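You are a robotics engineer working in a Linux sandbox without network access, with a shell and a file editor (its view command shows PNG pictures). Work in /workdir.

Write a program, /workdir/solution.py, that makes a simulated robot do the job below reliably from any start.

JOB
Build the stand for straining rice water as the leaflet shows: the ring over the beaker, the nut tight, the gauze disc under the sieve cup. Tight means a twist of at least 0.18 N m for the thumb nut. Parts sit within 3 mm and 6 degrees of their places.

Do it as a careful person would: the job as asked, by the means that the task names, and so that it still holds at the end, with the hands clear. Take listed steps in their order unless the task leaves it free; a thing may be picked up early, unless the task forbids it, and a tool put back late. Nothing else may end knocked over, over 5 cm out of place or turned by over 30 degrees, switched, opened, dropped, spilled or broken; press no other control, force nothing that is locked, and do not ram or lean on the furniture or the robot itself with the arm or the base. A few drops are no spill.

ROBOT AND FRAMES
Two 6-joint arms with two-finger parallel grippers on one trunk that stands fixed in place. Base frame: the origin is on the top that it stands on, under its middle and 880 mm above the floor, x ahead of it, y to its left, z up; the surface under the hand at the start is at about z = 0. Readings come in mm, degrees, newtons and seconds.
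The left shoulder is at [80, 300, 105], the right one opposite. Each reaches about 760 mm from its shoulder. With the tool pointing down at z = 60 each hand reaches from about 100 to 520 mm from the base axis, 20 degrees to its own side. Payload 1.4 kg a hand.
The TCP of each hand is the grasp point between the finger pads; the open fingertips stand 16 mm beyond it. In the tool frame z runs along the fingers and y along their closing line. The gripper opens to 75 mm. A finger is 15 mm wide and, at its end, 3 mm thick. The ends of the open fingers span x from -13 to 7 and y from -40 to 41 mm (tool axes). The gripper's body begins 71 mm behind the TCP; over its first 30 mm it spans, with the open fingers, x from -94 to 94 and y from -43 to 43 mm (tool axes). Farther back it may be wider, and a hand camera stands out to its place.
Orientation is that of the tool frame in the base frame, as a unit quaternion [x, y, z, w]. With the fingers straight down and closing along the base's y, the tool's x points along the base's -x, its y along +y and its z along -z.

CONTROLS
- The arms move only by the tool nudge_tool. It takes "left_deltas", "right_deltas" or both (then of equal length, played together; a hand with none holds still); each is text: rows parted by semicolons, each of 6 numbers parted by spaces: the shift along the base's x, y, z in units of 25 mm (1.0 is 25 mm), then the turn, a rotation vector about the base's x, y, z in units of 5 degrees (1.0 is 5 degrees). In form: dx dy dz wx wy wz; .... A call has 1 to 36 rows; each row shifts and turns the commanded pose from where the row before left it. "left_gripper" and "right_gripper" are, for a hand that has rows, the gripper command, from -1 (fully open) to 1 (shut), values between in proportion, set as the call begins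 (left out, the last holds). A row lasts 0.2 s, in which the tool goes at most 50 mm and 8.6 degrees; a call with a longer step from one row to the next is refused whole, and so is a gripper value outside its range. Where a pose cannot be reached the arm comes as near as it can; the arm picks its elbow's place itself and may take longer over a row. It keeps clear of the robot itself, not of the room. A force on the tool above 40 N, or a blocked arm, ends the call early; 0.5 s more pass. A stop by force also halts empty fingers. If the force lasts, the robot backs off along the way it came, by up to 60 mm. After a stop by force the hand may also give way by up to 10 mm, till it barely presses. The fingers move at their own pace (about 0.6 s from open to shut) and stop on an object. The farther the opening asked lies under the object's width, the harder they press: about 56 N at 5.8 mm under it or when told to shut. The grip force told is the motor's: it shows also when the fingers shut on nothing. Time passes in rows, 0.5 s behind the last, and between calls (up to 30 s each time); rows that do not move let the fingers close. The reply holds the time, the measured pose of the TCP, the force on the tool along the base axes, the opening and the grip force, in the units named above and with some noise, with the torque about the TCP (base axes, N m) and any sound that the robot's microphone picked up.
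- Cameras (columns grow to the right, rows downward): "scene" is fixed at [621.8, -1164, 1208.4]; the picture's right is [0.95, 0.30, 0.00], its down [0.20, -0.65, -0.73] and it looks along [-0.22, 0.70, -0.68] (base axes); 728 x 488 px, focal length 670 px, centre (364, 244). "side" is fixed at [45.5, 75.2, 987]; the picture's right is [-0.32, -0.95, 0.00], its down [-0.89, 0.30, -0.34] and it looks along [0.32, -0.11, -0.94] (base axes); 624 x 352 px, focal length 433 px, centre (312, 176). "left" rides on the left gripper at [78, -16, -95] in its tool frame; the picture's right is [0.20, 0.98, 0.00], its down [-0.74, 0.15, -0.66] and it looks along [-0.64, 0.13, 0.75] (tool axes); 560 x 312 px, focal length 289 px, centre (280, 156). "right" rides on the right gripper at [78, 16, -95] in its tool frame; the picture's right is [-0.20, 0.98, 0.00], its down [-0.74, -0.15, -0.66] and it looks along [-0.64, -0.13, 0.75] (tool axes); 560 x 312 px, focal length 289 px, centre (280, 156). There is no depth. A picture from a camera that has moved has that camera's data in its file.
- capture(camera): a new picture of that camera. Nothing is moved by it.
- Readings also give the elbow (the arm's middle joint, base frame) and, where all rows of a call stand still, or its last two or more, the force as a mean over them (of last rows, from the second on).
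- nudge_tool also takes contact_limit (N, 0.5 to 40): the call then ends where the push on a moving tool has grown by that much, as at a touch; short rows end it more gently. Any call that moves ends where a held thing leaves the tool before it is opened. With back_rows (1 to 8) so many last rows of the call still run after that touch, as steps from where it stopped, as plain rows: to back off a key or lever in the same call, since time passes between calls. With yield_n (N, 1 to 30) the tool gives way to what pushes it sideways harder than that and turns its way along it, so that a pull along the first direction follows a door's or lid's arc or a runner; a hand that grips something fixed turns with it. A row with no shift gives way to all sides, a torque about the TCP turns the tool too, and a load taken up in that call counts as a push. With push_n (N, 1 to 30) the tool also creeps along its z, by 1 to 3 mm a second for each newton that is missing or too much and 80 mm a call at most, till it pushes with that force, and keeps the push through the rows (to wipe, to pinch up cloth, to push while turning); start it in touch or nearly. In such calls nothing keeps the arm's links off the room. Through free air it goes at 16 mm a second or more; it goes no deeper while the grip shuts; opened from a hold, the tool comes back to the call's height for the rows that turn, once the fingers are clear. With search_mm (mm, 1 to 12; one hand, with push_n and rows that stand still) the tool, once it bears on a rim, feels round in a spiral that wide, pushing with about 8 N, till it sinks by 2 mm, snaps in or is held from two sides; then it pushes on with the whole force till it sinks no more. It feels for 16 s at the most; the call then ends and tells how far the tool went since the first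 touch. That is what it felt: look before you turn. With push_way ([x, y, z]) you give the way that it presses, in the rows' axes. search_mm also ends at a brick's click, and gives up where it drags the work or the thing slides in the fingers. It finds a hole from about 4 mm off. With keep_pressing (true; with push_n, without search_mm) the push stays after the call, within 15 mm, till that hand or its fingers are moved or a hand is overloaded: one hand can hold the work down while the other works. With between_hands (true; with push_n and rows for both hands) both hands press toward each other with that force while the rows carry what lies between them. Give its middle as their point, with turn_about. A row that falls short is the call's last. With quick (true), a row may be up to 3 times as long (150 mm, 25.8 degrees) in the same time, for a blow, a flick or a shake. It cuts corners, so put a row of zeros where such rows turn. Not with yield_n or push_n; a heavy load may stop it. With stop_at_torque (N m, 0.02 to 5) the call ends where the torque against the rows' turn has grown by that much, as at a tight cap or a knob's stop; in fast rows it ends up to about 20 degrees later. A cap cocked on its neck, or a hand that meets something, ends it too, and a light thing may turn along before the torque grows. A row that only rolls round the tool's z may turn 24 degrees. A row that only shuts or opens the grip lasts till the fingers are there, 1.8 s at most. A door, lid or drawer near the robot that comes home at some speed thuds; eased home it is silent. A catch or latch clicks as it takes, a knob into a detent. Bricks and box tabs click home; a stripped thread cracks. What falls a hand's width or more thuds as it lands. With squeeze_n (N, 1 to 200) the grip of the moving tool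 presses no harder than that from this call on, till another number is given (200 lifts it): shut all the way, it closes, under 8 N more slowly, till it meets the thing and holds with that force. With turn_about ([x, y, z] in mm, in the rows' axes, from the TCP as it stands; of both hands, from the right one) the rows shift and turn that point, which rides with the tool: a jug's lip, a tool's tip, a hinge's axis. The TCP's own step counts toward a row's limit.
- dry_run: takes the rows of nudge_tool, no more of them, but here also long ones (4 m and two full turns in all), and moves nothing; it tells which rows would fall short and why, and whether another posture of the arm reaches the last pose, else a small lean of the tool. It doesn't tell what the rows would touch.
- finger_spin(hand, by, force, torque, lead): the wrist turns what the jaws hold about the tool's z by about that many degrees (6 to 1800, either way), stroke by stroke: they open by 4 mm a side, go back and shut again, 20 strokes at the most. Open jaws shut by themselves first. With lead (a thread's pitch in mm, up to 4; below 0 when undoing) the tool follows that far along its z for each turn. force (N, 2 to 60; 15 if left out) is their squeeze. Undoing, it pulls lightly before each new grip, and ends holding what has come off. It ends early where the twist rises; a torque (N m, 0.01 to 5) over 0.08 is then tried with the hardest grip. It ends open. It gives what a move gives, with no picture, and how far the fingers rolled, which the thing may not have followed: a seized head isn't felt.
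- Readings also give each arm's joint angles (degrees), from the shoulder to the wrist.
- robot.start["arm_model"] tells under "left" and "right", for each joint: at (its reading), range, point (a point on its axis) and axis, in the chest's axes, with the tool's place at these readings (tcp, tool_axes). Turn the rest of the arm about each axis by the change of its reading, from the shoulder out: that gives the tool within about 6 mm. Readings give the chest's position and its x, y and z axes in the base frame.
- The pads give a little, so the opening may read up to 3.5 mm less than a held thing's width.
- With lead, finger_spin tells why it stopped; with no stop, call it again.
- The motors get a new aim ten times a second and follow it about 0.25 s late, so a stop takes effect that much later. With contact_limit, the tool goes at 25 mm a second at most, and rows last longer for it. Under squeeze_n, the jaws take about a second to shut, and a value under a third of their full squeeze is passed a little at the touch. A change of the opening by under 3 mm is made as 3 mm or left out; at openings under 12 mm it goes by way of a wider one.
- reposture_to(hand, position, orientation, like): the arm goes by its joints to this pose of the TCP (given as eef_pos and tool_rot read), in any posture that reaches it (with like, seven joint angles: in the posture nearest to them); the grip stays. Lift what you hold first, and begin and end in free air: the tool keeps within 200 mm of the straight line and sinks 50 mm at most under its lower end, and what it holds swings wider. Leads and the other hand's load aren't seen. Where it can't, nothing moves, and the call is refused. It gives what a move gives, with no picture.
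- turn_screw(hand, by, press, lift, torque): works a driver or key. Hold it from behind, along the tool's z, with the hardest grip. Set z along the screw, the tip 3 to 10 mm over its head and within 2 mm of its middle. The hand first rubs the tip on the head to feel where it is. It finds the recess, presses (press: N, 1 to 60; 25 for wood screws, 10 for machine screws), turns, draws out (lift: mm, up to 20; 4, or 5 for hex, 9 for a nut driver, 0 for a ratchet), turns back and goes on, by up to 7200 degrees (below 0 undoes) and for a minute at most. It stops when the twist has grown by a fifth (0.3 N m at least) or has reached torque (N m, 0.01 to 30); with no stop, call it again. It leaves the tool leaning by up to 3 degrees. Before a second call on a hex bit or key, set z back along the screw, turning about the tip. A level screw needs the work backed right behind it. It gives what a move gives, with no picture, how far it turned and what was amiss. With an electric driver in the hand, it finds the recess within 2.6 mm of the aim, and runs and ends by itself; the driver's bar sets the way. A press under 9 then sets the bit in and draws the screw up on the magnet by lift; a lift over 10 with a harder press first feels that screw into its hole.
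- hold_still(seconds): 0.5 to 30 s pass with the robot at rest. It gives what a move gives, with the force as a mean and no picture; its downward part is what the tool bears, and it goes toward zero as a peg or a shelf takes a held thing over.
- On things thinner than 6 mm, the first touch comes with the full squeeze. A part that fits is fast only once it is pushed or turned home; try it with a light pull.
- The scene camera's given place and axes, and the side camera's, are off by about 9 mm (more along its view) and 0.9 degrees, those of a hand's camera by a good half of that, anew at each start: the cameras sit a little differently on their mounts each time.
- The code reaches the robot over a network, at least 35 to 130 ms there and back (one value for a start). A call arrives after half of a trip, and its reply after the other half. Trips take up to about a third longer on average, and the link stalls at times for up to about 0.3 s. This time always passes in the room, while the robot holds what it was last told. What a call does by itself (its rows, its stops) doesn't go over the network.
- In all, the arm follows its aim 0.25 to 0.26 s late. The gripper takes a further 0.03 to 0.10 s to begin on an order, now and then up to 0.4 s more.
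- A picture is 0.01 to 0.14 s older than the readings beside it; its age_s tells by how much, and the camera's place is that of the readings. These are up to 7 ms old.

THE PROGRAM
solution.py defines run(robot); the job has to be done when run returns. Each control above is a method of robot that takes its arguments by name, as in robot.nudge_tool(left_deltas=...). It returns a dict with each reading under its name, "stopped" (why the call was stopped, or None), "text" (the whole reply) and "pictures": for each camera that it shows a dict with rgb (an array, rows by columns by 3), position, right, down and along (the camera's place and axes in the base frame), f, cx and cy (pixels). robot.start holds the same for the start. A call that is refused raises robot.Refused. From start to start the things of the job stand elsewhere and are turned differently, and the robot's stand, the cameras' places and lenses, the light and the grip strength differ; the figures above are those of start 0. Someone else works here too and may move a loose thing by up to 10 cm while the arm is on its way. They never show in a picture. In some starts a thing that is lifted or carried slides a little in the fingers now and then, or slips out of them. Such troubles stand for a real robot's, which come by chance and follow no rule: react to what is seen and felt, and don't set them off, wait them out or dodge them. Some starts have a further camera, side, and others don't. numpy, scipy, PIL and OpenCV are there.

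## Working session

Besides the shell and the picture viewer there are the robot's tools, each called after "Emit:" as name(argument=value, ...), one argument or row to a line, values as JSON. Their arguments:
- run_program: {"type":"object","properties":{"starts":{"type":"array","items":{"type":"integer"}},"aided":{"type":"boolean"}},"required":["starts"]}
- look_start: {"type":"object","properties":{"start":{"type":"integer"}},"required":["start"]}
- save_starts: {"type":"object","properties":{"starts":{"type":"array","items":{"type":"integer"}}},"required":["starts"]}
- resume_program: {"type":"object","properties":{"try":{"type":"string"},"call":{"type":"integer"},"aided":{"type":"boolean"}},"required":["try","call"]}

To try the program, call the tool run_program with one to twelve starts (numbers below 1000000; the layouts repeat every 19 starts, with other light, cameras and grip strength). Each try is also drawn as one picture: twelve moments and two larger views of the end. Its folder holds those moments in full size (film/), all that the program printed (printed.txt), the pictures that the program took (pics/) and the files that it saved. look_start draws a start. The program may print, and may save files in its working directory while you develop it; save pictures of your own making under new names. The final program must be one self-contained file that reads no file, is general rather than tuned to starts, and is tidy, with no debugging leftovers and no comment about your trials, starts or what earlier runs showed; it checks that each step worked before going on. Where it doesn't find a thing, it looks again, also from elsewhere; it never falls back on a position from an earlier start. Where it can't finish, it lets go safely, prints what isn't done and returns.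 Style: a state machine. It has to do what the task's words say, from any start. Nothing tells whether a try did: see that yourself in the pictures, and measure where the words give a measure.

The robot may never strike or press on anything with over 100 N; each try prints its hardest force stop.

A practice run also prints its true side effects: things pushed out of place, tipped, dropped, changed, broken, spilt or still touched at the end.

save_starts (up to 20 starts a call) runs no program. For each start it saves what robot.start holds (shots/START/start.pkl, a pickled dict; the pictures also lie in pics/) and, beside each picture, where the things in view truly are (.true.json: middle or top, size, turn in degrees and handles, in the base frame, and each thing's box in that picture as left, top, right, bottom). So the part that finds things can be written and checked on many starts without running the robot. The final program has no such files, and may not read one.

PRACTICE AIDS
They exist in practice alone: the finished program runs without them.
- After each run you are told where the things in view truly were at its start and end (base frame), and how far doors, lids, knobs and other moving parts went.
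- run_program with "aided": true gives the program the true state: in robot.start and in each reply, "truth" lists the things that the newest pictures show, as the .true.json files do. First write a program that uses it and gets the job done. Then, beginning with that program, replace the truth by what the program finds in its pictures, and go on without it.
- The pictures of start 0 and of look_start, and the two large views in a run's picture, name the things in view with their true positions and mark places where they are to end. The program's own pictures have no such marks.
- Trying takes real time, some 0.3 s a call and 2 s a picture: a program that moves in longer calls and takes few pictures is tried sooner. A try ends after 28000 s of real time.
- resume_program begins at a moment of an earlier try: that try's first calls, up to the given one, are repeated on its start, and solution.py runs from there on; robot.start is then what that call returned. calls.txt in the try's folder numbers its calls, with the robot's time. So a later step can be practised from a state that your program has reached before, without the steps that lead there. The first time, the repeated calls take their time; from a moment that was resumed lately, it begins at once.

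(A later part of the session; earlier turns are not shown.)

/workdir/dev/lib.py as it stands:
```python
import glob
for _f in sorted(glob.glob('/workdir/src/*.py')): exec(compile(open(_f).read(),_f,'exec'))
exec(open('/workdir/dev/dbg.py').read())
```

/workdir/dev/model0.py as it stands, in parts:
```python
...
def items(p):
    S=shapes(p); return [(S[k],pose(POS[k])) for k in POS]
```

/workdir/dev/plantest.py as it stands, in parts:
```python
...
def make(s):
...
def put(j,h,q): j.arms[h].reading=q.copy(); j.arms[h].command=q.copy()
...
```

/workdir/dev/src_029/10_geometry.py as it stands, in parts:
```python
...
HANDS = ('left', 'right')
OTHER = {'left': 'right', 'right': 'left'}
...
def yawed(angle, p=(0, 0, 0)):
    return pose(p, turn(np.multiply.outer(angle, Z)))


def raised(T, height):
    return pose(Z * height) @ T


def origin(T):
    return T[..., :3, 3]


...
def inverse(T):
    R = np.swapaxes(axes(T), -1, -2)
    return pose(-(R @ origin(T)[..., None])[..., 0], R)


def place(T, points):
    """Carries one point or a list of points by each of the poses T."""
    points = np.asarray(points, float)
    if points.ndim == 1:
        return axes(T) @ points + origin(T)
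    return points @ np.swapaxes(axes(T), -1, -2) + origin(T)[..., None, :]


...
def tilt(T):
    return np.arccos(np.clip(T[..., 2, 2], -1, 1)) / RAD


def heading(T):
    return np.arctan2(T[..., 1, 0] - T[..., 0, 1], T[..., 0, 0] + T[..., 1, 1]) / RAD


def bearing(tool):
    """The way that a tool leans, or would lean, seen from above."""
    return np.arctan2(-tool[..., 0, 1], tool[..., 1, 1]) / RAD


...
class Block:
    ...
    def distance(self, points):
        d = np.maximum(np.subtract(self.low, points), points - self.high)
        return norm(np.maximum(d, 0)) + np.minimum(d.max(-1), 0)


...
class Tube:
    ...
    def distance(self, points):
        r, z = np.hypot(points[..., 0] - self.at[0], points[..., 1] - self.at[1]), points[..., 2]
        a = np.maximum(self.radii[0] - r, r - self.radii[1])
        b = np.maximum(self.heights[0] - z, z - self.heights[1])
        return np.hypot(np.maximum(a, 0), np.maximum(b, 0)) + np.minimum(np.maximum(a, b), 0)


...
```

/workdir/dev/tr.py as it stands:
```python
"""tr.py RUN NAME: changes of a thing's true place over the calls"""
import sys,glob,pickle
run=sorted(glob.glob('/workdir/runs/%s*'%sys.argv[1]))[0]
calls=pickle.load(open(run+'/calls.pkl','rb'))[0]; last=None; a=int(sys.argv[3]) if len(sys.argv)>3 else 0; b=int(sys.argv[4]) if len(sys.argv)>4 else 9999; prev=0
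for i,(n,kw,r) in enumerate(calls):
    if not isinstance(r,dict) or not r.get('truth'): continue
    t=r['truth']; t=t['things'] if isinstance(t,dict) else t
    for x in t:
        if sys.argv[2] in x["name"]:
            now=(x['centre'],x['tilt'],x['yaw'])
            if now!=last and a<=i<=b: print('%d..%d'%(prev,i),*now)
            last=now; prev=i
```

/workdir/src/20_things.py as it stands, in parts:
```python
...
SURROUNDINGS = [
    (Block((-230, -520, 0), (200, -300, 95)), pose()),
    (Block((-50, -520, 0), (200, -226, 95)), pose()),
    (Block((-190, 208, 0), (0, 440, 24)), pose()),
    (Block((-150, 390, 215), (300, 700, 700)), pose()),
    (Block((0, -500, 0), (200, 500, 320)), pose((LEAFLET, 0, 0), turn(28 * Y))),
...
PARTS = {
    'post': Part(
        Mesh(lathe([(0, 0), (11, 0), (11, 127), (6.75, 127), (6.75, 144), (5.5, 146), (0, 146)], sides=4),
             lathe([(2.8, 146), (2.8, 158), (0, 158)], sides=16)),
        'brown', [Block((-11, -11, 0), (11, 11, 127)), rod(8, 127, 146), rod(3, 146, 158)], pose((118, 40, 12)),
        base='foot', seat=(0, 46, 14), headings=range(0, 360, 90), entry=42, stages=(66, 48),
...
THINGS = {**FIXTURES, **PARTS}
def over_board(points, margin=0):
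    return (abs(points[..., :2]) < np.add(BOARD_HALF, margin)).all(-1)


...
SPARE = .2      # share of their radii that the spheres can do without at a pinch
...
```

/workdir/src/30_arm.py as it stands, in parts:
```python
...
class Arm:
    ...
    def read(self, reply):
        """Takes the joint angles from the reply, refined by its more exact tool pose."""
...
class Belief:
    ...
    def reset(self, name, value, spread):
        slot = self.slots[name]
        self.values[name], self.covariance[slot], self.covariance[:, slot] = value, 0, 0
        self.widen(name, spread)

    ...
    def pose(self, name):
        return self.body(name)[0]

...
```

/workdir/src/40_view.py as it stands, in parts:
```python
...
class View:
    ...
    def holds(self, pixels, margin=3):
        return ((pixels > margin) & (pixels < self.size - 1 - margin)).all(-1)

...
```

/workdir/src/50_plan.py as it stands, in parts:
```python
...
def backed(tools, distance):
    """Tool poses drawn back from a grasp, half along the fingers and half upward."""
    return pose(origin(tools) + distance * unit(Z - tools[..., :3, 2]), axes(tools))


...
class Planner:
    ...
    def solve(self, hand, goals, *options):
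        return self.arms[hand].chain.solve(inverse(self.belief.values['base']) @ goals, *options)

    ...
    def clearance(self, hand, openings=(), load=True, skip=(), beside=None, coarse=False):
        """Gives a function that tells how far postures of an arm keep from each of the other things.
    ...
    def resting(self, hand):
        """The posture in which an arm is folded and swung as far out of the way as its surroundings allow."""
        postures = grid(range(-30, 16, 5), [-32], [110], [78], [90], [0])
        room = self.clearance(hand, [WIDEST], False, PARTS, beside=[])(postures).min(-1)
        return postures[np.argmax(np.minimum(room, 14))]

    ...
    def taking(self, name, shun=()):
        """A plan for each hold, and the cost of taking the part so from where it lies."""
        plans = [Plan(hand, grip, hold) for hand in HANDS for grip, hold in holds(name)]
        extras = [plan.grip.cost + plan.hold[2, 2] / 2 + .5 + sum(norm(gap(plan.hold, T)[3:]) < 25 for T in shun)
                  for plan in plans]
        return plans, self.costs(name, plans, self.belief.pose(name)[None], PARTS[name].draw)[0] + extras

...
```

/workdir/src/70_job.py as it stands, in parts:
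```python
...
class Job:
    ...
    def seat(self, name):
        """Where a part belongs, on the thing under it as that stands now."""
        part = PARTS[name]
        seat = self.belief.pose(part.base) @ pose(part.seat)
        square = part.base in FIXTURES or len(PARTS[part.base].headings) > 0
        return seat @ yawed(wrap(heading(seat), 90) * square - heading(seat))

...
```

View /workdir/runs/031_start55/film.png

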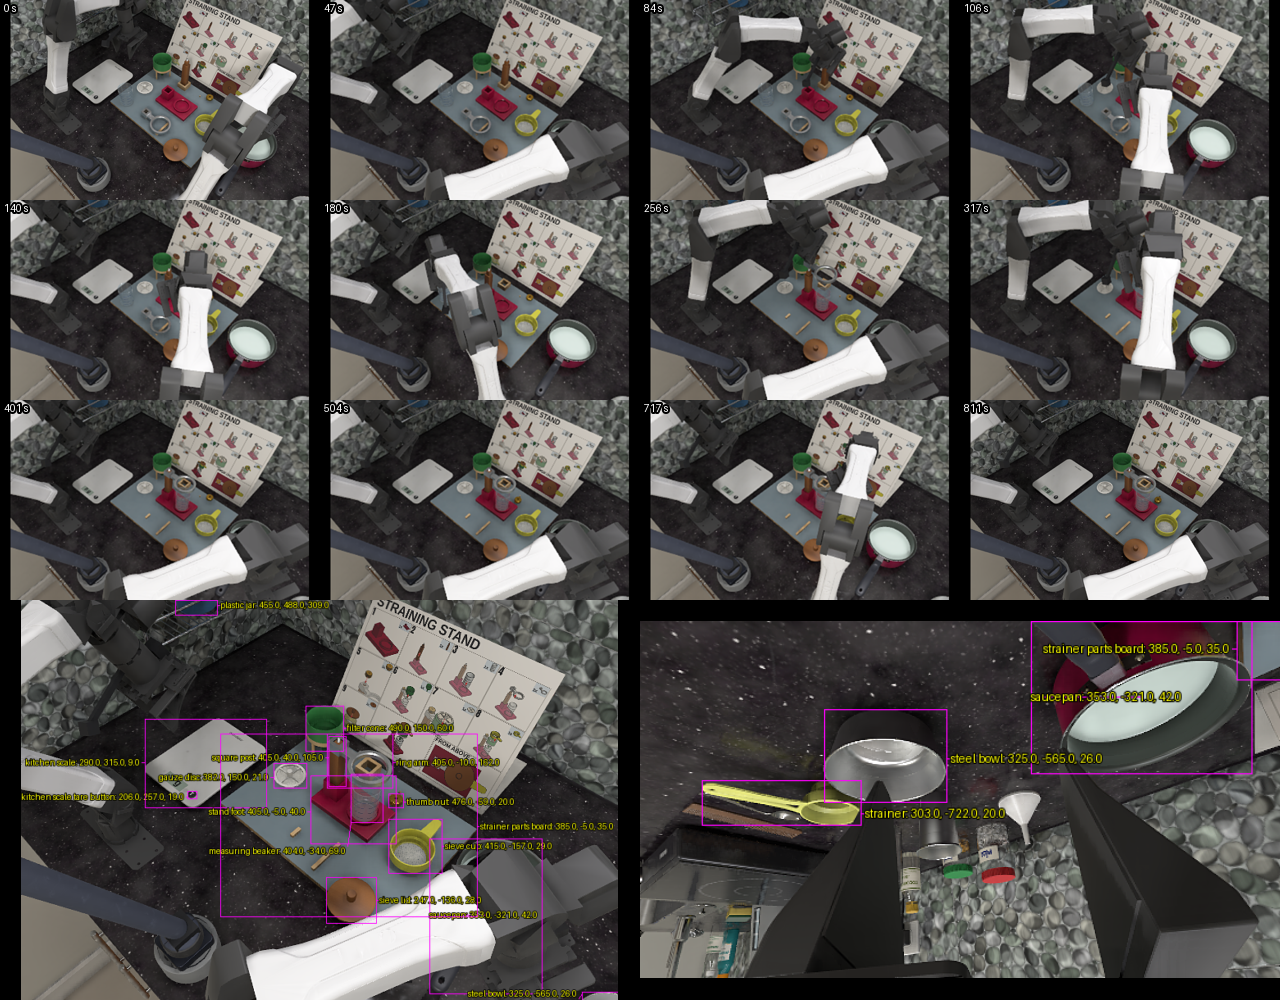

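```bash
cd /workdir && cat src/10_geometry.py | sed -n 1,232p | grep -n "def \|class " ; cat src/30_arm.py | sed -n 1,110p; cat dev/why.py
```

```text
24:class Setback(Exception):
28:class NoWay(Setback):
32:class Resistance(Setback):
38:def norm(v):
42:def unit(v):
46:def ramp(value, zero, one):
50:def skew(v):
54:def turn(w):
61:def rotvec(R):
68:def pose(p=(0, 0, 0), R=np.eye(3)):
75:def yawed(angle, p=(0, 0, 0)):
79:def raised(T, height):
83:def origin(T):
87:def axes(T):
91:def inverse(T):
96:def place(T, points):
104:def moved(T, step):
109:def gap(A, B):
114:def between(A, B, count):
119:def tilt(T):
123:def heading(T):
127:def bearing(tool):
132:def wrap(angle, period=360):
136:def aim(yaw, pitch):
141:def grid(*ranges):
145:def circle(radius, z, count=16, at=(0, 0)):
150:def lathe(profile, at=(0, 0), sides=48):
156:def loft(outlines):
163:def slab(*levels):
168:def box(x0, x1, y0, y1, z0, z1):
172:class Mesh:
175:    def __init__(self, *solids):
197:    def outline(self, eye):
207:class Block:
212:    def distance(self, points):
218:class Tube:
224:    def distance(self, points):
231:def rod(radius, z0, z1, at=(0, 0)):


# -------------------------------------------------------------------------------------------------------- arms

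# how far a command leads a joint that slides down or up its range, and what each degree of the shoulder's lean adds
FRICTION = np.array([(.7, 1.15, 1.3, 1.45, 1, 1.05), (.55, 1.1, .9, 1.15, .8, .85)])
LOADING = np.array([0, .018, .004, 0, 0, 0])
STIFFNESS = np.array([80, 80, 80, 10, 10, 10]) * RAD      # N m a degree
PLAY, PLAY_WIDTH = np.array([.2, .03, .03, .05, .18, .1]), np.array([.22, 1, 1, 1, .7, .8])
WIDEST = 75
ELBOW = 30, 132         # straighter, the arm has no reach to spare; bent farther, the hand would meet its own arm


class Chain:
    """Kinematics of an arm in the base frame, for one posture or many."""

    def __init__(self, model, chest):
        self.live = [i for i, (low, high) in enumerate(model['range']) if high > low]
        self.zero = np.array(model['at'])[self.live]
        self.low, self.high = np.array(model['range'])[self.live].T
        self.low[2], self.high[2] = ELBOW
        self.points = place(chest, np.array(model['point'])[self.live])
        self.axes = unit(np.array(model['axis'])[self.live]) @ axes(chest).T
        self.end = chest @ pose(model['tcp'], Rotation.from_matrix(np.transpose(model['tool_axes'])).as_matrix())

    def links(self, joints):
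        R = turn(self.axes * (joints - self.zero)[..., None])
        links = pose(self.points - (R @ self.points[..., None])[..., 0], R)
        for i in range(1, 6):
            links[..., i, :, :] = links[..., i - 1, :, :] @ links[..., i, :, :]
        return links

    def tool(self, joints):
        return self.links(joints)[..., -1, :, :] @ self.end

    def jacobian(self, joints, point=None):
        """The tool's pose, and the shift of a point on it and its turn for one degree of each joint."""
        links = self.links(joints)
        tool = links[..., -1, :, :] @ self.end
        spins = (axes(links) @ self.axes[..., None])[..., 0]
        pivots = (axes(links) @ self.points[..., None])[..., 0] + origin(links)
        levers = (origin(tool) if point is None else point)[..., None, :] - pivots
        return tool, np.swapaxes(np.concatenate([np.cross(spins, levers) * RAD, spins], -1), -1, -2)

    def solve(self, goals, start=None, leeway=30):
        """Joint angles nearest to tool poses, and by how many degrees they keep within the joints' limits."""
        joints = np.broadcast_to(self.zero if start is None else start, goals.shape[:-2] + (6,)).copy()
        weights, low, high = np.array([1, 1, 1, 3, 3, 3.]), self.low - leeway, self.high + leeway
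        for _ in range(30):
            tool, J = self.jacobian(joints)
            miss, J = gap(tool, goals) * weights, J * weights[:, None]
            if abs(miss).max() < .01:
                break
            for _ in range(2 - bool(leeway)):
                Jt = np.swapaxes(J, -1, -2)
                step = np.linalg.solve(Jt @ J + .02 * np.eye(6), Jt @ miss[..., None])[..., 0]
                J = J * np.where(step > 0, joints < high, joints > low)[..., None, :]
            step *= 25 / np.maximum(abs(step).max(-1, keepdims=True), 25)
            joints = np.clip(joints + step, low, high)
        margin = np.minimum(joints - self.low, self.high - joints).min(-1)
        return joints, np.where(norm(miss) < .5, margin, -99)


class Arm:
    """The readings of an arm and what it was last told."""

    def __init__(self, hand, start):
        self.hand = hand
        chest = pose(start['chest position'], Rotation.from_matrix(np.transpose(start['chest axes'])).as_matrix())
        self.chain = Chain(start['arm_model'][hand], chest)
        self.read(start)
        self.command = self.reading.copy()
        self.way, self.rows_sent = np.zeros(6), 0
        self.sliding, self.sticking = np.ones((2, 6)), np.full((2, 6), 1.3)

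    def read(self, reply):
        """Takes the joint angles from the reply, refined by its more exact tool pose."""
        hand = self.hand
        self.pose = pose(reply[hand + '_eef_pos'], Rotation.from_quat(reply[hand + '_tool_rot']).as_matrix())
        self.posture = list(reply[hand + '_joint angles'])
        angles = np.array(self.posture)[self.chain.live]
        tool, J = self.chain.jacobian(angles)
        weights = 1 / np.array([.15, .15, .15, .07, .07, .07])
        J, miss = J * weights[:, None], gap(tool, self.pose) * weights
        self.reading = angles + np.linalg.solve(J.T @ J + np.eye(6) / .11 ** 2, J.T @ miss)
        self.width = reply[hand + '_gripper_width']
        self.wrench = np.r_[reply[hand + '_force'], reply[hand + '_wrist_torque']]

    def preload(self):
        """The side of its backlash that each motor bears on, from -1 to 1."""
        return np.tanh((self.command - self.reading) / PLAY_WIDTH)

    def lead(self, factors=1, joints=None):
        """The friction of each joint along its present way, times the factors that were learnt for that way."""
        leads = (FRICTION + LOADING * (self.reading if joints is None else joints)[1]) * factors
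        return self.way * np.where(self.way > 0, leads[1], leads[0])

    def rows(self, commands):
        """The joint commands as rows for nudge_tool, each with the command that it ends on."""
        rows, last = [], self.command
        for command in np.clip(commands, self.chain.low + .5, self.chain.high - .5):
            step = gap(*self.chain.tool(np.array([last, command])))
            count = int(max(norm(step[:3]) / 45, norm(step[3:]) / 7.8)) + 1
            joints = np.linspace(last, command, count + 1)
            tools = self.chain.tool(joints)
            for step, end in zip(gap(tools[:-1], tools[1:]) / [25, 25, 25, 5, 5, 5], joints[1:]):
                rows.append((' '.join(f'{value:.5f}' for value in step), end))
            last = command
        return rows

"""why.py [PART]: can the found lost parts be taken, and if not, what is in the way"""
exec(open('/workdir/dev/cp.py').read())
import time
for f in sorted(glob.glob('/workdir/dev/found/*.pkl')):
    run,call,name,values=pickle.load(open(f,'rb'))
    if sys.argv[1:] and name not in sys.argv and run not in sys.argv: continue
    j,st,k=at(run,call); j.belief.holders.clear(); j.belief.values.update({n:values[n] for n in PARTS if n in values}); P=j.planner; j.belief.values[name]=PARTS[name].rolled(j.belief.values[name])
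    for h in HANDS: j.arms[h].reading=P.resting(h); j.arms[h].width=75
    t0=time.time(); T=j.belief.pose(name); head='%s %s %s axis %s:'%(run,name,place(T,PARTS[name].mesh.centre).round(),T[:3,2].round(2))+str(T[2,:2].round(2))
    try:
        out=[]
        for _ in range(5):
            T=j.belief.pose(name); p=P.plan(name,j.seat(name)); G=T@p.hold; E=(j.seat(name) if p.stop is None else p.stop)@p.hold; lean=lambda G: tilt(G@pose(R=np.diag([-1,1,-1.])))
            out.append('%s%s %.0f>%.0f %s'%(p.hand[0],p.grip.point[2],lean(G),lean(E),'direct' if p.stop is None else '%s t%.0f'%(origin(p.stop)[:2].round(),tilt(p.stop))))
            if p.stop is None: break
            j.belief.values[name]=PARTS[name].settled(p.stop[None])[0]
        print(head,' | '.join(out),'%.0fs'%(time.time()-t0)); continue
    except Setback: print(head,out,'NO WAY; can take:',np.isfinite(P.taking(name)[1]).sum(),'stops',len(P.stops(name)))
    names=['own','unk']+['sur%d'%i for i in range(len(SURROUNDINGS))]+['trunk','top']+[n+str(i) for n,t in THINGS.items() if n in j.belief and n!=name for i in range(len(t.bulk))]+['other']; out=[]
    for h in HANDS:
      for g,hold in holds(name):
        G=T@hold
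        if G[2,2]>-.25: continue
        q,m=P.solve(h,np.array([G,backed(G,35),raised(G,PARTS[name].draw)]))
        if m.min()<3: continue
        room=P.clearance(h,[g.width,g.opening],False,[name],[P.resting(OTHER[h])],True)(q).min(0)
        out.append((room.min(),h,g.point,g.roll,G[:3,2].round(2),m.min().round(),[(names[i],int(room[i])) for i in np.argsort(room)[:3]]))
    for o in sorted(out,key=lambda o:-o[0])[:4]: print('   ',*o[1:])
```

```bash
cd /workdir && cat src/60_move.py
```

```text
# ------------------------------------------------------------------------------------------------------ motion

def eased(count):
    """Shares of a way that start and end gently."""
    return (1 - np.cos(np.arange(1, count + 1) / count * np.pi)) / 2


class Mover:
    """Moves the arms in joint space, leading each joint by its friction."""
    SUBSETS = np.array(list(itertools.product((0, 1), repeat=6)))[1:]
    SCATTER = np.array([.08, .2, .3, .12, .08, .15])        # of the smallest step of each joint
    REST = np.array([.55, .1, .05, .3, .55, .55])           # share of the lead that keeps a joint still

    def __init__(self, robot, arms, belief, planner):
        self.robot, self.arms, self.belief, self.planner = robot, arms, belief, planner

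    def read(self, reply):
        for arm in self.arms.values():
            arm.read(reply)

    def command(self, hand, T):
        """Sets the commanded pose anew, in the base frame."""
        arm = self.arms[hand]
        self.read(self.robot.reposture_to(hand=hand, position=origin(T).tolist(), like=arm.posture,
                                          orientation=Rotation.from_matrix(axes(T)).as_quat().tolist()))
        arm.command, arm.rows_sent = arm.chain.solve(T, arm.reading)[0], 0

    def anchor(self, hand):
        """Takes up the command again from where the tool is, after the robot has changed it."""
        arm = self.arms[hand]
        arm.command = arm.reading.copy()
        with contextlib.suppress(self.robot.Refused):
            self.command(hand, arm.pose)
        arm.way = np.sign(arm.command - arm.reading)

    def refresh(self, hand):
        """Gives the command anew as a pose, so that the errors of many rows don't add up."""
        if self.arms[hand].rows_sent > 10:
            with contextlib.suppress(self.robot.Refused):
                self.command(hand, self.arms[hand].chain.tool(self.holding_still(hand)))

    def send(self, hand, commands, **options):
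        arm = self.arms[hand]
        rows = arm.rows(commands)
        for first in range(0, len(rows), 36):
            texts, ends = zip(*rows[first:first + 36])
            reply = self.robot.nudge_tool(**{hand + '_deltas': '; '.join(texts)}, **options)
            arm.command, arm.rows_sent = ends[-1], arm.rows_sent + len(ends)
            self.read(reply)
            if reply['stopped'] or 'out of reach' in reply['text']:
                self.anchor(hand)
                if 'stop_at_torque' in options and 'torque' in (reply['stopped'] or ''):
                    raise Resistance
                if reply['stopped']:
                    raise Setback(reply['stopped'])
                raise NoWay(f'the {hand} arm fell short')

    def holding_still(self, hand, share=REST):
        arm = self.arms[hand]
        return self.belief.joints(hand) - self.belief.bias(hand) + share * arm.lead(arm.sliding)

    def jaws(self, hand, opening, squeeze=None):
        """Opens the fingers so far, or shuts them with that squeeze, with the arm's joints at rest."""
        options = {hand + '_gripper': float(1 - 2 * opening / WIDEST)}
        if squeeze:
            options['squeeze_n'] = squeeze
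        if abs(self.holding_still(hand) - self.arms[hand].command).max() > 1:
            self.send(hand, [self.holding_still(hand)] * 2)
        self.send(hand, [self.arms[hand].command], **options)

    def effort(self, hand, joints, point, forces):
        """How far the commands must lead the joints for forces at a point of the tool."""
        base, chain = self.belief.values['base'], self.arms[hand].chain
        J = axes(base) @ chain.jacobian(joints, place(chain.tool(joints), point))[1][:3]
        return forces @ J / RAD / 1000 / STIFFNESS

    def follow(self, hand, path, free=True, force=0, **options):
        """Goes along true postures; in free air it learns the joints' friction from where they end."""
        arm, bias = self.arms[hand], self.belief.bias(hand)
        if free:
            self.refresh(hand)
        anchor = turning = self.belief.joints(hand)
        commands = []
        for i, joints in enumerate(path):
            ahead = path[min(i + 1, len(path) - 1)] - anchor
            way = np.where(abs(ahead) > .12, np.sign(ahead), arm.way)
            turning, arm.way = np.where(way != arm.way, anchor, turning), way
            starting = (abs(anchor - turning) < .3) & (abs(path[-1] - turning) > .3) & (i < len(path) - 1)
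            anchor = np.where((joints - anchor) * way > 0, joints, anchor)
            lead = arm.lead(arm.sliding * np.where(starting, arm.sticking, 1), joints)
            lead *= np.where(abs(path - turning).max(0) > .12, 1, self.REST)
            commands.append(anchor - bias + lead + self.effort(hand, joints, (0, 0, 0), -force * Z))
        self.send(hand, commands, **options)
        lags = arm.command + bias - self.belief.joints(hand)
        if free and abs(lags).max() > 5:
            self.anchor(hand)
            raise Setback(f'the {hand} arm is held up')
        for j in np.flatnonzero(free & (abs(anchor - turning) > 1.5)):
            side = int(arm.way[j] > 0)
            arm.sliding[side, j] += .3 * (np.clip(lags[j] / arm.lead()[j], .4, 2.2) - arm.sliding[side, j])

    def travel(self, hand, goal, pace=24):
        """Goes to a posture by a free way, at about that many mm a row."""
        corners = self.planner.route(hand, goal)
        lengths = np.r_[0, np.cumsum(norm(np.diff(corners, axis=0) * [6, 6, 5, 4, 4, 4]))]
        marks = eased(int(lengths[-1] / pace) + 3) * lengths[-1]
        self.follow(hand, np.array([np.interp(marks, lengths, column) for column in corners.T]).T)

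    def visit(self, hand, postures):
        """Goes to the first of the postures that there is a free way to; tells whether there is one."""
        for joints in postures:
            with contextlib.suppress(NoWay):
                self.travel(hand, joints)
                return True
        return False

    def reach(self, hand, goal, pace=24):
        joints, margin = self.planner.solve(hand, goal)
        if margin < 1:
            raise Setback(f'out of the {hand} arm\'s reach')
        self.travel(hand, joints, pace)

    def glide(self, hand, poses, **options):
        """Goes through tool poses, or as near to them as the joints' limits allow."""
        self.follow(hand, self.planner.solve(hand, poses, self.belief.joints(hand), 0)[0], **options)

    def line(self, hand, goal, pace=6, free=True):
        """Moves the tool straight to a pose."""
        tool = self.belief.pose(hand)
        step = gap(tool, goal)
        shares = eased(int(max(norm(step[:3]), 3 * norm(step[3:])) / pace) + 3)
        self.glide(hand, moved(tool, np.outer(shares, step)), free=free)

    def swing(self, hand, centre, angle, goal=None, pace=8, **options):
        """Turns the tool about the upright through a point, blending into the goal if there is one."""
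        shares = eased(int(abs(angle) / pace) + 2)
        turns = yawed(angle * shares, centre) @ pose(-centre)
        tool = self.belief.pose(hand)
        step = np.zeros(6) if goal is None else gap(tool, inverse(turns[-1]) @ goal)
        self.glide(hand, turns @ moved(tool, np.outer(shares, step)), **options)

    def jacobian(self, hand, key):
        """Shift of a point of the tool, and the tool's turn, for one degree of each joint."""
        base, chain, joints = self.belief.values['base'], self.arms[hand].chain, self.belief.joints(hand)
        J = chain.jacobian(joints, place(chain.tool(joints), key))[1]
        return np.vstack([axes(base) @ J[:3], axes(base) @ J[3:]])

    def miss(self, hand, goal, key):
        """The step that brings a point of the tool, and the tool's axes, to where they are at the goal."""
        tool = self.belief.pose(hand)
        return np.r_[place(goal, key) - place(tool, key), gap(tool, goal)[3:]]

    def trim(self, hand, goal, key, weights, rounds=8):
        """Steps the fewest joints till each weighted miss is under 1; key is the tool's point that counts."""
        arm = self.arms[hand]
        for _ in range(rounds):
            before, miss = self.belief.joints(hand), weights @ self.miss(hand, goal, key)
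            if abs(miss).max() < 1:
                return True
            self.refresh(hand)
            J = weights @ self.jacobian(hand, key) * self.SUBSETS[:, None]
            Jt = np.swapaxes(J, 1, 2)
            steps = np.linalg.solve(Jt @ J + .1 * np.eye(6), (Jt @ miss)[..., None])[..., 0]
            scatter = (norm(Jt) * (self.SCATTER + .2 * np.minimum(abs(steps), 1))) ** 2
            step = steps[np.argmin(norm((J @ steps[..., None])[..., 0] - miss) ** 2 + .5 * scatter.sum(1))]
            active, large = abs(step) > .02, abs(step) > .7
            arm.way = np.where(active, np.sign(step), arm.way)
            rest, slide = self.holding_still(hand), self.holding_still(hand, 1) + step
            kick = self.holding_still(hand, 0) + arm.lead(arm.sliding * arm.sticking) + np.where(large, step, 2 * step)
            commands = [np.where(large, kick, rest), np.where(large, slide, np.where(active, kick, rest)),
                        np.where(large, slide, rest + step)]
            self.send(hand, commands + [rest + step] * int(large.any()))
            short = (before + step - self.belief.joints(hand)) * arm.way
            for j in np.flatnonzero(active):
                at, lead, stuck = (int(arm.way[j] > 0), j), abs(arm.lead()[j]), short[j] > .7 * abs(step[j])
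                if stuck or not large[j]:
                    change = (np.clip(short[j], -.4, .25) + .2 * stuck) / lead / arm.sliding[at]
                    arm.sticking[at] = np.clip(arm.sticking[at] + change, .8, 2.4)
                else:
                    arm.sliding[at] = np.clip(arm.sliding[at] + .7 * min(short[j], .2) / lead, .4, 2.2)
        return abs(weights @ self.miss(hand, goal, key)).max() < 1

    def arc(self, hand, key):
        """How a point of the tool moves for each mm that the shoulder joint alone lowers it."""
        shift = self.jacobian(hand, key)[:3, 1]
        return shift / -shift[2]

    def dip(self, hand, key, depth, force):
        """Lowers the tool by the shoulder joint alone, so that the other joints' friction keeps its way exact.

        Tells whether it got that deep before the push rose to the force.
        """
        arm = self.arms[hand]
        end = self.belief.joints(hand)[1] - depth / self.jacobian(hand, key)[2, 1]
        arm.way[1] = 1
        lead = arm.lead(arm.sliding)[1]
        most = 1.35 * lead + self.effort(hand, self.belief.joints(hand), key, -force * Z)[1]
        command = self.holding_still(hand)
        command[1] = self.holding_still(hand, .8)[1]
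        for _ in range(12):
            left, here = end - self.belief.joints(hand)[1], self.holding_still(hand, 0)[1]
            if left < .1 or command[1] - here > most:
                break
            step = np.eye(6)[1] * np.clip(here + lead + left - command[1], .25, .7)
            self.send(hand, [command + step / 2, command + step])
            command = command + step
        return end - self.belief.joints(hand)[1] < .2

    def feel_in(self, hand, radius):
        """Lets the robot feel for a hole under what the hand holds."""
        self.read(self.robot.nudge_tool(**{hand + '_deltas': '0 0 0 0 0 0; 0 0 0 0 0 0'}, push_n=6,
                                        push_way=[0, 0, -1], search_mm=radius))
        self.anchor(hand)

    def press(self, hand, key, force, wiggle=0):
        """Pushes a point of the tool straight down for a moment, if asked with a sideways force that circles."""
        arm = self.arms[hand]
        forces = np.outer([.35, .7, 1, 1], -force * Z)
        if wiggle:
            forces = np.vstack([forces, np.tile(circle(wiggle, -force, 6), (2, 1)), forces[-1]])
        sinking = np.linalg.lstsq(self.jacobian(hand, key), np.r_[-Z, 0, 0, 0], rcond=None)[0]
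        arm.way = np.sign(sinking)
        start = self.holding_still(hand, ramp(abs(sinking), 0, .05))
        with contextlib.suppress(NoWay):
            self.send(hand, start + self.effort(hand, self.belief.joints(hand), key, forces))
        self.send(hand, [self.holding_still(hand, .3)] * 2)
```

```bash
cd /workdir && cat > dev/moved.py <<'E'
"""moved.py LAYOUTS: share of the places within 10 cm of each part's start from which it can be taken at its turn"""
__name__='x'; exec(open('dev/plantest.py').read())
rng=np.random.default_rng(1)
for s in map(int,sys.argv[1:]):
    j,b=make(s); P=j.planner; out=[]
    for h in HANDS: put(j,h,P.resting(h))
    for n in list(j.todo):
        part=PARTS[n]; T0=j.belief.pose(n); j.name=n
        if n in('beaker','nut','disc','cup','lid','ring') and tilt(T0)<30:
            obst=[(t.bulk,inverse(j.belief.pose(k))) for k,t in THINGS.items() if k not in(n,'board')]
            bad=[]; cnt=0
            for _ in range(400):
                r,a=rng.uniform(40,100),rng.uniform(0,6.28); p=origin(T0)+[r*np.cos(a),r*np.sin(a),0]; p[2]=12
                T=yawed(heading(T0)+rng.normal()*10,p); pts=place(T,part.mesh.samples)
                if not over_board(pts,5).all() or min(sl.distance(place(Ti,pts)).min() for bl,Ti in obst for sl in bl)<6: continue
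                j.belief.reset(n,T,np.ones(6)); cnt+=1
                if not np.isfinite(P.taking(n)[1].min()): bad.append(tuple(int(v) for v in p[:2].round()))
                if cnt>=14: break
            out.append('%s %d/%d %s'%(n,len(bad),cnt,bad[:5]))
        j.belief.reset(n,j.seat(n)@yawed(part.headings[0] if len(part.headings) else 0),np.ones(6)); j.todo.remove(n)
    print(s,b[:2],' | '.join(out),flush=True)
E
export OMP_NUM_THREADS=1 OPENBLAS_NUM_THREADS=1; time (timeout 560 python3 dev/moved.py 17 0 2 5 > /tmp/p1.txt 2>&1 & timeout 560 python3 dev/moved.py 11 13 9 14 > /tmp/p2.txt 2>&1; wait); cat /tmp/p1.txt /tmp/p2.txt | cut -c1-420
```

```text
17 [385.  -5.] beaker 0/14 [] | ring 0/13 [] | nut 2/14 [(87, -15), (45, -95)] | disc 0/14 [] | cup 0/14 [] | lid 0/14 []
0 [385.  -5.] beaker 0/14 [] | ring 0/12 [] | nut 3/14 [(76, -130), (77, -163), (86, -64)] | disc 0/14 [] | cup 0/14 [] | lid 0/14 []
2 [335. -55.] beaker 0/14 [] | ring 0/14 [] | nut 2/14 [(83, -166), (74, -130)] | disc 0/14 [] | cup 0/14 [] | lid 0/14 []
5 [385.  45.] beaker 0/14 [] | ring 0/12 [] | nut 0/14 [] | disc 0/14 [] | cup 0/14 [] | lid 0/14 []
11 [385.  95.] beaker 0/14 [] | ring 0/13 [] | nut 4/14 [(78, -91), (61, -95), (87, -46), (89, -69)] | disc 0/14 [] | cup 0/14 [] | lid 0/14 []
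13 [335. -55.] beaker 0/14 [] | ring 0/14 [] | nut 1/14 [(86, -55)] | disc 0/14 [] | cup 0/14 [] | lid 0/14 []
9 [335.  -5.] beaker 0/14 [] | ring 0/14 [] | nut 1/14 [(87, -56)] | disc 0/14 [] | cup 0/14 [] | lid 0/14 []
14 [335.  45.] beaker 0/14 [] | ring 0/14 [] | nut 1/14 [(67, -136)] | disc 0/14 [] | cup 0/14 [] | lid 0/14 []
real	4m31.022s
user	8m38.346s
sys	0m15.214s
```

```bash
cd /workdir && for r in 031_start41:512:530 031_start58:553:575; do IFS=: read a b c <<< "$r"; ./L $a $b $c 160 | grep -v "route\|line\|trim" | head -12; done; python3 dev/tr.py 031_start41 'sieve cup' | head -4;  python3 dev/tr.py 031_start58 'gauze disc' | head -4; cat dev/slips.py
```

```text
512 look lr disc True at [19.7 -29.2 165.6 0.5 0.5 0] TRUE [19 -29 174] t1 y-154.0 err [0.8 -0.3 0.6] t1 | fix=0.46 fix=0.54 disc=0.52(1.7)
512 DONE disc [1.4 0.8 0.9 0] TRUE [19 -29 174] t1 y-154.0 err [0.8 -0.3 0.6] t1
512 == advance ['disc'] t=888.9
516 == choose ['disc'] t=901.2
516 plan right pitch 0 bearing 45 > -45 STOP [-80 130 12 0 0 -90]
516 == approach ['cup'] t=901.2
519 search cup False [8 -152.1 11.6 -0.7 0 -0.3] TRUE [-29 -127 29] t0 y-2.0 err [59.2 -25 -0.4] t1 | cup=0.04(0.0) cup=0.05(0.1) cup=0.14(0.4) cup=0.14(0.4) cu
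519 look r cup False at [8 -152.1 11.6 -0.7 0 -0.3] TRUE [-29 -127 29] t0 y-2.0 err [59.2 -25 -0.4] t1 | 
519 == choose ['cup'] t=916.5
519 == seek ['cup'] t=916.5
522 look r None None | fix=0.43
527 look r None None | fix=0.52
553 look rl cone True at [20.4 -28.7 106.1 0.4 0 -16.1] TRUE [20 -29 152] t1 y-108.0 err [0.3 0 0.1] t0 | fix=0.33 fix=0.33 fix=0.52 cone=0.61(1.8)
553 DONE cone [0.4 0.3 0.6 0] TRUE [20 -29 152] t1 y-108.0 err [0.3 0 0.1] t0
553 == advance ['cone'] t=963.4
557 == choose ['cone'] t=976.6
557 plan right pitch 30 bearing 45 > 45 
557 == approach ['disc'] t=976.6
561 search disc False [-25.3 179.4 12.4 0.2 -0.1 0.4] TRUE [-10 128 21] t0 y-51.0 err [-15.4 51.3 0.4] t0 | disc=0.02(0.0) disc=0.03(0.0) disc=0.14(0.5) disc=0.
561 look r disc False at [-25.3 179.4 12.4 0.2 -0.1 0.4] TRUE [-10 128 21] t0 y-51.0 err [-15.4 51.3 0.4] t0 | 
561 == choose ['disc'] t=989.8
561 == seek ['disc'] t=989.8
567 look l None None | fix=0.44
572 look r None None | fix=0.44
0..0 [415.0, -157.0, 29.0] 0 0.0
517..518 [359.0, -133.0, 29.0] 0 -2.0
518..519 [356.0, -132.0, 29.0] 0 -2.0
550..551 [358.0, -133.0, 29.0] 1 -5.0
0..0 [360.0, 173.0, 21.0] 0 -50.0
202..203 [374.0, 123.0, 21.0] 0 -51.0
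272..273 [375.0, 123.0, 21.0] 0 -51.0
594..595 [374.0, 124.0, 21.0] 0 -51.0
import glob,re,pickle,numpy as np,sys
for d in sorted(glob.glob('/workdir/runs/0[12345678][0-9]_*')):
    if d.split('/')[-1][:3]<(sys.argv[1:] or ['015'])[0]: continue
    try: L=open(d+'/log.txt').read().splitlines()
    except: continue
    out=[]; name=None; last=None; lifts=0; st=None
    for l in L:
        m=re.match(r"\s*(\d+) == (\w+) \['(\w+)",l)
        if m:
            if m[2]=='lift' and st=='grasp': last=None; lifts+=1
            name,st=m[3],m[2]
        if 'left the tool' in l: out.append('%s OUT(%s,%s)'%(l.split()[0],name,st))
        m=re.search(r'slip \[([^\]]*)\]',l)
        if m:
            v=np.array(m[1].split(),float)
            if st in('lift','carry','align','set_down') :
                ref=np.zeros(6) if last is None or st_prev=='lift' and st!='lift' else last
                dv=v-ref
                if np.linalg.norm(dv[:3])>3.2 or np.linalg.norm(dv[3:])>7: out.append('%s slid(%s,%s %s)'%(l.split()[0],name,st,' '.join('%.0f'%x for x in dv)))
            last=v; st_prev=st
    print(d.split('/')[-1],lifts,'; '.join(out))
```

```bash
cd /workdir && cat > dev/nutwhy.py <<'E'
__name__='x'; exec(open('dev/plantest.py').read())
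CASES=[(17,(91,-54)),(17,(87,-15)),(17,(45,-95)),(0,(76,-130)),(0,(77,-163)),(0,(86,-64)),(2,(83,-166)),(2,(74,-130)),(11,(78,-91)),(11,(61,-95)),(11,(87,-46)),(13,(86,-55)),(9,(87,-56)),(14,(67,-136))]
def case(s,p):
    j,b=make(s); P=j.planner
    for h in HANDS: put(j,h,P.resting(h))
    for n in('post','beaker','ring'): j.belief.reset(n,j.seat(n),np.ones(6)); j.todo.remove(n)
    j.belief.reset('nut',pose((*p,12)),np.ones(6)); return j,P
if sys.argv[0].endswith('nutwhy.py'):
  for s,p in CASES:
    j,P=case(s,p); name='nut'; T=j.belief.pose(name)
    names=['own','unk']+['sur%d'%i for i in range(len(SURROUNDINGS))]+['trunk','top']+[n+str(i) for n,t in THINGS.items() if n in j.belief and n!=name for i in range(len(t.bulk))]+['other']; out=[]
    for h in HANDS:
        hs=[(g,hold) for g,hold in holds(name) if g is PARTS[name].grips[0] or g is PARTS[name].grips[1]]; G=T@np.array([x for _,x in hs]); ok=G[:,2,2]<-.25; G=G[ok]
        q,m=P.solve(h,np.array([G,backed(G,35),raised(G,25)])); m=m.min(0); G,q,m=G[m>3],q[:,m>3],m[m>3]
        if not len(G): continue
        room=P.clearance(h,[28,38,48],False,[name],[P.resting(OTHER[h])],True)(q,1-SPARE).min(0)
        for g,r,mm in zip(G,room,m): out.append((r.min(),h,int(bearing(g)),int(tilt(g@pose(R=np.diag([-1,1,-1.])))),int(mm),[(names[i],int(r[i])) for i in np.argsort(r)[:3]]))
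    print(s,p)
    for o in sorted(out,key=lambda o:-o[0])[:3]: print('   ',*o[1:])
E
export OMP_NUM_THREADS=1 OPENBLAS_NUM_THREADS=1; time python3 dev/nutwhy.py; sed -n 123,140p src/10_geometry.py
```

```text
17 (91, -54)
    right -75 0 4 [('foot0', -2), ('peg0', 0), ('ring2', 0)]
    right 75 10 7 [('ring2', -2), ('foot0', -2), ('beaker0', 1)]
    right 75 14 16 [('ring2', -4), ('foot0', -2), ('beaker0', 0)]
17 (87, -15)
    left -75 29 32 [('ring2', -7), ('beaker0', -6), ('cone0', -5)]
    left -75 19 7 [('ring2', -8), ('beaker0', -6), ('foot0', -4)]
    right 105 25 8 [('ring2', -8), ('beaker0', -7), ('foot0', -5)]
17 (45, -95)
    right -14 4 15 [('foot0', -5), ('ring2', -3), ('cup0', 0)]
    right 45 45 6 [('sur1', -5), ('ring2', -3), ('foot0', -3)]
    right -14 0 8 [('foot0', -6), ('ring2', -4), ('cup0', 0)]
0 (76, -130)
    right 59 0 4 [('cup2', 0), ('board0', 5), ('cup0', 7)]
    right 45 0 3 [('cup2', 0), ('board0', 5), ('cup0', 15)]
    right 0 0 3 [('cup2', 0), ('board0', 5), ('top', 17)]
0 (77, -163)
    right 45 0 6 [('cup2', 0), ('cup0', 1), ('board0', 5)]
    right 0 0 6 [('cup2', 0), ('board0', 5), ('sur1', 15)]
    right 29 0 5 [('cup2', 0), ('board0', 5), ('cup0', 7)]
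0 (86, -64)
    right 59 14 22 [('foot0', -4), ('ring2', -3), ('beaker0', 0)]
    right 75 10 10 [('foot0', -5), ('ring2', -3), ('beaker0', -1)]
    right 59 10 12 [('ring2', -5), ('foot0', -4), ('beaker0', 0)]
2 (83, -166)
    right 90 0 20 [('cup2', 0), ('cup0', 3), ('board0', 5)]
    right 59 0 17 [('cup2', 0), ('cup0', 4), ('board0', 5)]
    right 29 0 16 [('cup2', 0), ('board0', 5), ('cup0', 12)]
2 (74, -130)
    right 14 0 16 [('cup2', 0), ('board0', 5), ('top', 17)]
    right 45 0 16 [('cup2', 0), ('board0', 5), ('cup0', 13)]
    right 59 0 17 [('cup2', 0), ('board0', 5), ('cup0', 6)]
11 (78, -91)
    right 14 29 45 [('ring2', -1), ('foot0', 0), ('beaker0', 0)]
    left 14 29 30 [('ring2', -1), ('foot0', 0), ('beaker0', 0)]
    right 59 19 24 [('ring2', -2), ('foot0', -2), ('sur1', 0)]
11 (61, -95)
    right 29 35 36 [('ring2', -5), ('foot0', -4), ('cup0', 0)]
    left 29 35 20 [('ring2', -5), ('foot0', -4), ('cup0', 0)]
    right 29 25 41 [('foot0', -5), ('ring2', -5), ('board0', 4)]
11 (87, -46)
    right 105 45 13 [('foot0', -5), ('ring2', -3), ('sur1', -1)]
    left -105 14 5 [('ring2', -6), ('foot0', -5), ('beaker0', -4)]
    right 105 40 6 [('ring2', -7), ('foot0', -5), ('beaker0', 1)]
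13 (86, -55)
    right 45 0 9 [('foot0', -2), ('ring2', -1), ('beaker0', -1)]
    right 119 40 3 [('foot0', -4), ('ring2', -3), ('peg0', 1)]
    right 29 4 18 [('ring2', -4), ('foot0', 2), ('beaker0', 3)]
9 (87, -56)
    right 29 4 13 [('ring2', -2), ('foot0', 3), ('beaker0', 4)]
    right 119 45 3 [('foot0', -3), ('peg0', 0), ('board0', 1)]
    right 119 40 6 [('foot0', -3), ('ring2', -2), ('peg0', 1)]
14 (67, -136)
    right 14 0 11 [('cup2', 0), ('board0', 5), ('cup0', 14)]
    right 45 0 11 [('cup2', 0), ('cup0', 4), ('board0', 5)]
    right 0 0 11 [('cup2', 0), ('board0', 5), ('cup0', 10)]
def heading(T):
    return np.arctan2(T[..., 1, 0] - T[..., 0, 1], T[..., 0, 0] + T[..., 1, 1]) / RAD


def bearing(tool):
    """The way that a tool leans, or would lean, seen from above."""
    return np.arctan2(-tool[..., 0, 1], tool[..., 1, 1]) / RAD


def wrap(angle, period=360):
    return (angle + period / 2) % period - period / 2


def aim(yaw, pitch):
    """Tool axes with the fingers pointing down, leaning by pitch toward the bearing yaw."""
    return turn(np.multiply.outer(yaw, Z)) @ turn(np.multiply.outer(pitch, -Y)) @ np.diag([-1., 1., -1.])


real	0m14.535s
user	0m14.055s
sys	0m0.487s
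```

```bash
cd /workdir && sed -n 110,240p src/30_arm.py
```

```text
# ------------------------------------------------------------------------------------------------------ belief

class Belief:
    """Gaussian estimate of the robot's place, the arms' and cameras' errors and the parts' poses.

    Each variable has six numbers. A pose comes with its sensitivity: its twist for a change of the variables.
    The pose of a held part is kept relative to the tool.
    """
    SLACK = np.array([.1, .15, .18, .25, .18, .12])

    def __init__(self, arms, start):
        self.arms = arms
        names = ['base', *itertools.product(HANDS, ('offset', 'slack', 'play', 'mount')), *PARTS]
        self.slots = {name: slice(6 * i, 6 * i + 6) for i, name in enumerate(names)}
        self.size = 6 * len(names)
        self.values, self.covariance, self.holders = {}, np.zeros((self.size, self.size)), {}
        self.seen_at, self.last_places = {hand: arm.reading for hand, arm in arms.items()}, {}
        self.reset('base', pose((-360, 0, 0)), [150, 150, 2, .1, .1, 1.5])
        for hand, arm in arms.items():
            self.reset((hand, 'offset'), np.zeros(6), [1, 1, 1.5, 2.5, 2.5, 2.5])
            self.reset((hand, 'slack'), np.zeros(6), self.SLACK)
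            self.reset((hand, 'play'), PLAY.copy(), [.1, .06, .08, .15, .12, .1])
            mount = inverse(arm.pose) @ View(start['pictures'][hand]).pose
            self.reset((hand, 'mount'), mount, [4, 4, 5, .5, .5, .5])

    def __contains__(self, name):
        return name in self.values or name in FIXTURES

    def reset(self, name, value, spread):
        slot = self.slots[name]
        self.values[name], self.covariance[slot], self.covariance[:, slot] = value, 0, 0
        self.widen(name, spread)

    def widen(self, name, spread):
        self.covariance[self.slots[name], self.slots[name]] += np.diag(np.square(spread))

    def sway(self, names, pivot, spread):
        """Allows for parts to have turned together about a point."""
        modes = np.zeros((self.size, 3))
        for name in names:
            modes[self.slots[name]] = np.vstack([-skew(origin(self.values[name]) - pivot) * RAD, np.eye(3)])
        self.covariance += modes @ modes.T * spread ** 2

    def forget(self, name):
        self.last_places[name] = place(self.pose(name), PARTS[name].mesh.centre)
        self.reset(name, None, np.zeros(6))
        del self.values[name]
        self.holders.pop(name, None)

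    def shift(self, step):
        for name, value in self.values.items():
            part = step[self.slots[name]]
            self.values[name] = moved(value, part) if value.ndim == 2 else value + part

    def save(self):
        return dict(self.values), self.covariance.copy()

    def restore(self, saved):
        self.values, self.covariance = dict(saved[0]), saved[1].copy()

    @contextlib.contextmanager
    def supposing(self, poses):
        """Takes parts to stand at other poses for a while."""
        values, self.values = self.values, {**self.values, **dict(poses)}
        try:
            yield
        finally:
            self.values = values

    def drift(self, hand):
        """Lets the posture-bound share of an arm's error fade and renew as far as the arm has moved."""
        travel = abs(self.arms[hand].reading - self.seen_at[hand])
        self.seen_at[hand] = self.arms[hand].reading
        keep, slot = np.exp(-(travel + travel.max()) / 120), self.slots[hand, 'slack']
        self.values[hand, 'slack'] = self.values[hand, 'slack'] * keep
        self.covariance[slot] *= keep[:, None]
        self.covariance[:, slot] *= keep
        self.widen((hand, 'slack'), self.SLACK * np.sqrt(1 - keep ** 2) + .05 * ramp(travel, 0, .3))

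    def bias(self, hand):
        return self.values[hand, 'offset'] + self.values[hand, 'slack']

    def joints(self, hand):
        arm = self.arms[hand]
        return arm.reading + self.bias(hand) - self.values[hand, 'play'] * arm.preload()

    def link(self, name, parent=None):
        outer, sensitivity = parent or (np.eye(4), np.zeros((6, self.size)))
        T, own = outer @ self.values[name], np.zeros((6, self.size))
        R = axes(outer)
        own[:, self.slots[name]] = np.block([[R, skew(origin(T)) @ R * RAD], [np.zeros((3, 3)), R * RAD]])
        return T, sensitivity + own

    def tool(self, hand):
        arm, (base, sensitivity) = self.arms[hand], self.link('base')
        tool, J = arm.chain.jacobian(self.joints(hand), origin(inverse(base)))
        J = np.vstack([axes(base) @ J[:3], axes(base) @ J[3:] * RAD])
        for kind, factor in (('offset', 1), ('slack', 1), ('play', -arm.preload())):
            sensitivity[:, self.slots[hand, kind]] = J * factor
        return base @ tool, sensitivity

    def camera(self, hand):
        return self.link((hand, 'mount'), self.tool(hand))

    def observe(self, hand, T):
        """Kalman update from a rough pose of a camera."""
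        camera, S = self.camera(hand)
        H = np.vstack([S[:3] - skew(origin(camera)) @ S[3:], S[3:] / RAD])
        gain = np.linalg.solve(H @ self.covariance @ H.T + np.diag([9, 9, 9, .5, .5, .5]), H @ self.covariance).T
        self.shift(gain @ gap(camera, T))
        self.covariance = self.covariance - gain @ H @ self.covariance

    def body(self, name):
        if name in FIXTURES:
            return FIXTURES[name].home, np.zeros((6, self.size))
        if name in HANDS:
            return self.tool(name)
        return self.link(name, self.tool(self.holders[name]) if name in self.holders else None)

    def pose(self, name):
        return self.body(name)[0]

    def attach(self, name, hand):
        self.reset(name, inverse(self.pose(hand)) @ self.pose(name), [1.5, 1, 1.5, 2, 2, 2])
        self.holders[name] = hand

    def detach(self, name):
        self.reset(name, self.pose(name), [1.5, 1.5, 1.5, 2, 2, 2])
        del self.holders[name]
```

```bash
cd /workdir && ./L 031_start55 149 243 110 | grep -v "^.* look" | head -30; ./L 031_start57 103 173 110 | grep "trim\|==" | head -30
```

```text
149 trim False 10 [0.3 0.3 -1 -0.4 0.4 2]
161 trim False 10 [0.1 0 -1.3 -1.1 0.5 3.1]
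173 trim False 10 [0.2 0 -1.2 -1.5 0.6 3.8]
185 trim False 10 [0.1 -0.2 -1.4 -1.6 0.6 3.6]
197 trim False 10 [-0.1 0.2 -0.9 -2 0.6 4]
209 trim False 10 [0.1 0.3 -1.4 -1.6 0.7 2.9]
221 trim False 10 [-0.1 -0.2 -1.1 -1.9 0.7 3]
233 trim False 10 [0.6 0.7 -1.5 -1.4 0.8 1.5]
235 == insert ['ring'] t=362.4
238 dip/press ((7.512382932003362), 6) [0.3 -0.9 15 -0.7 1.5 1.5]
239 line l off [0.3 -0.8 -1.1 0 0.1 0.2] F [1.9 -1.8 2.2] w 27.0
241 dip/press (6,) [0.1 -0.5 -0.4 0.1 0.1 0.2]
243 == release ['ring'] t=370.3
103 == advance ['beaker'] t=206.4
107 == choose ['beaker'] t=220.7
107 == approach ['ring'] t=220.7
113 == grasp ['ring'] t=231.8
116 trim True 0 [0.1 0.2 0.8 0.4 0 -0.3]
121 trim True 2 [1.2 1 -0.5 0 -0.6 0]
122 == lift ['ring'] t=243.6
124 == carry ['ring'] t=245.6
128 == align ['ring'] t=259.9
133 trim True 1 [-1.6 0.5 0.9 0.3 0.1 0]
147 trim False 11 [-0.3 0.3 0.5 -1.5 0.2 2.9]
156 trim True 7 [0.1 0.2 0.2 -1.1 0.6 1.4]
158 == insert ['ring'] t=287.1
167 == release ['ring'] t=295.8
171 == check ['ring'] t=301.3
173 == advance ['ring'] t=301.3
```

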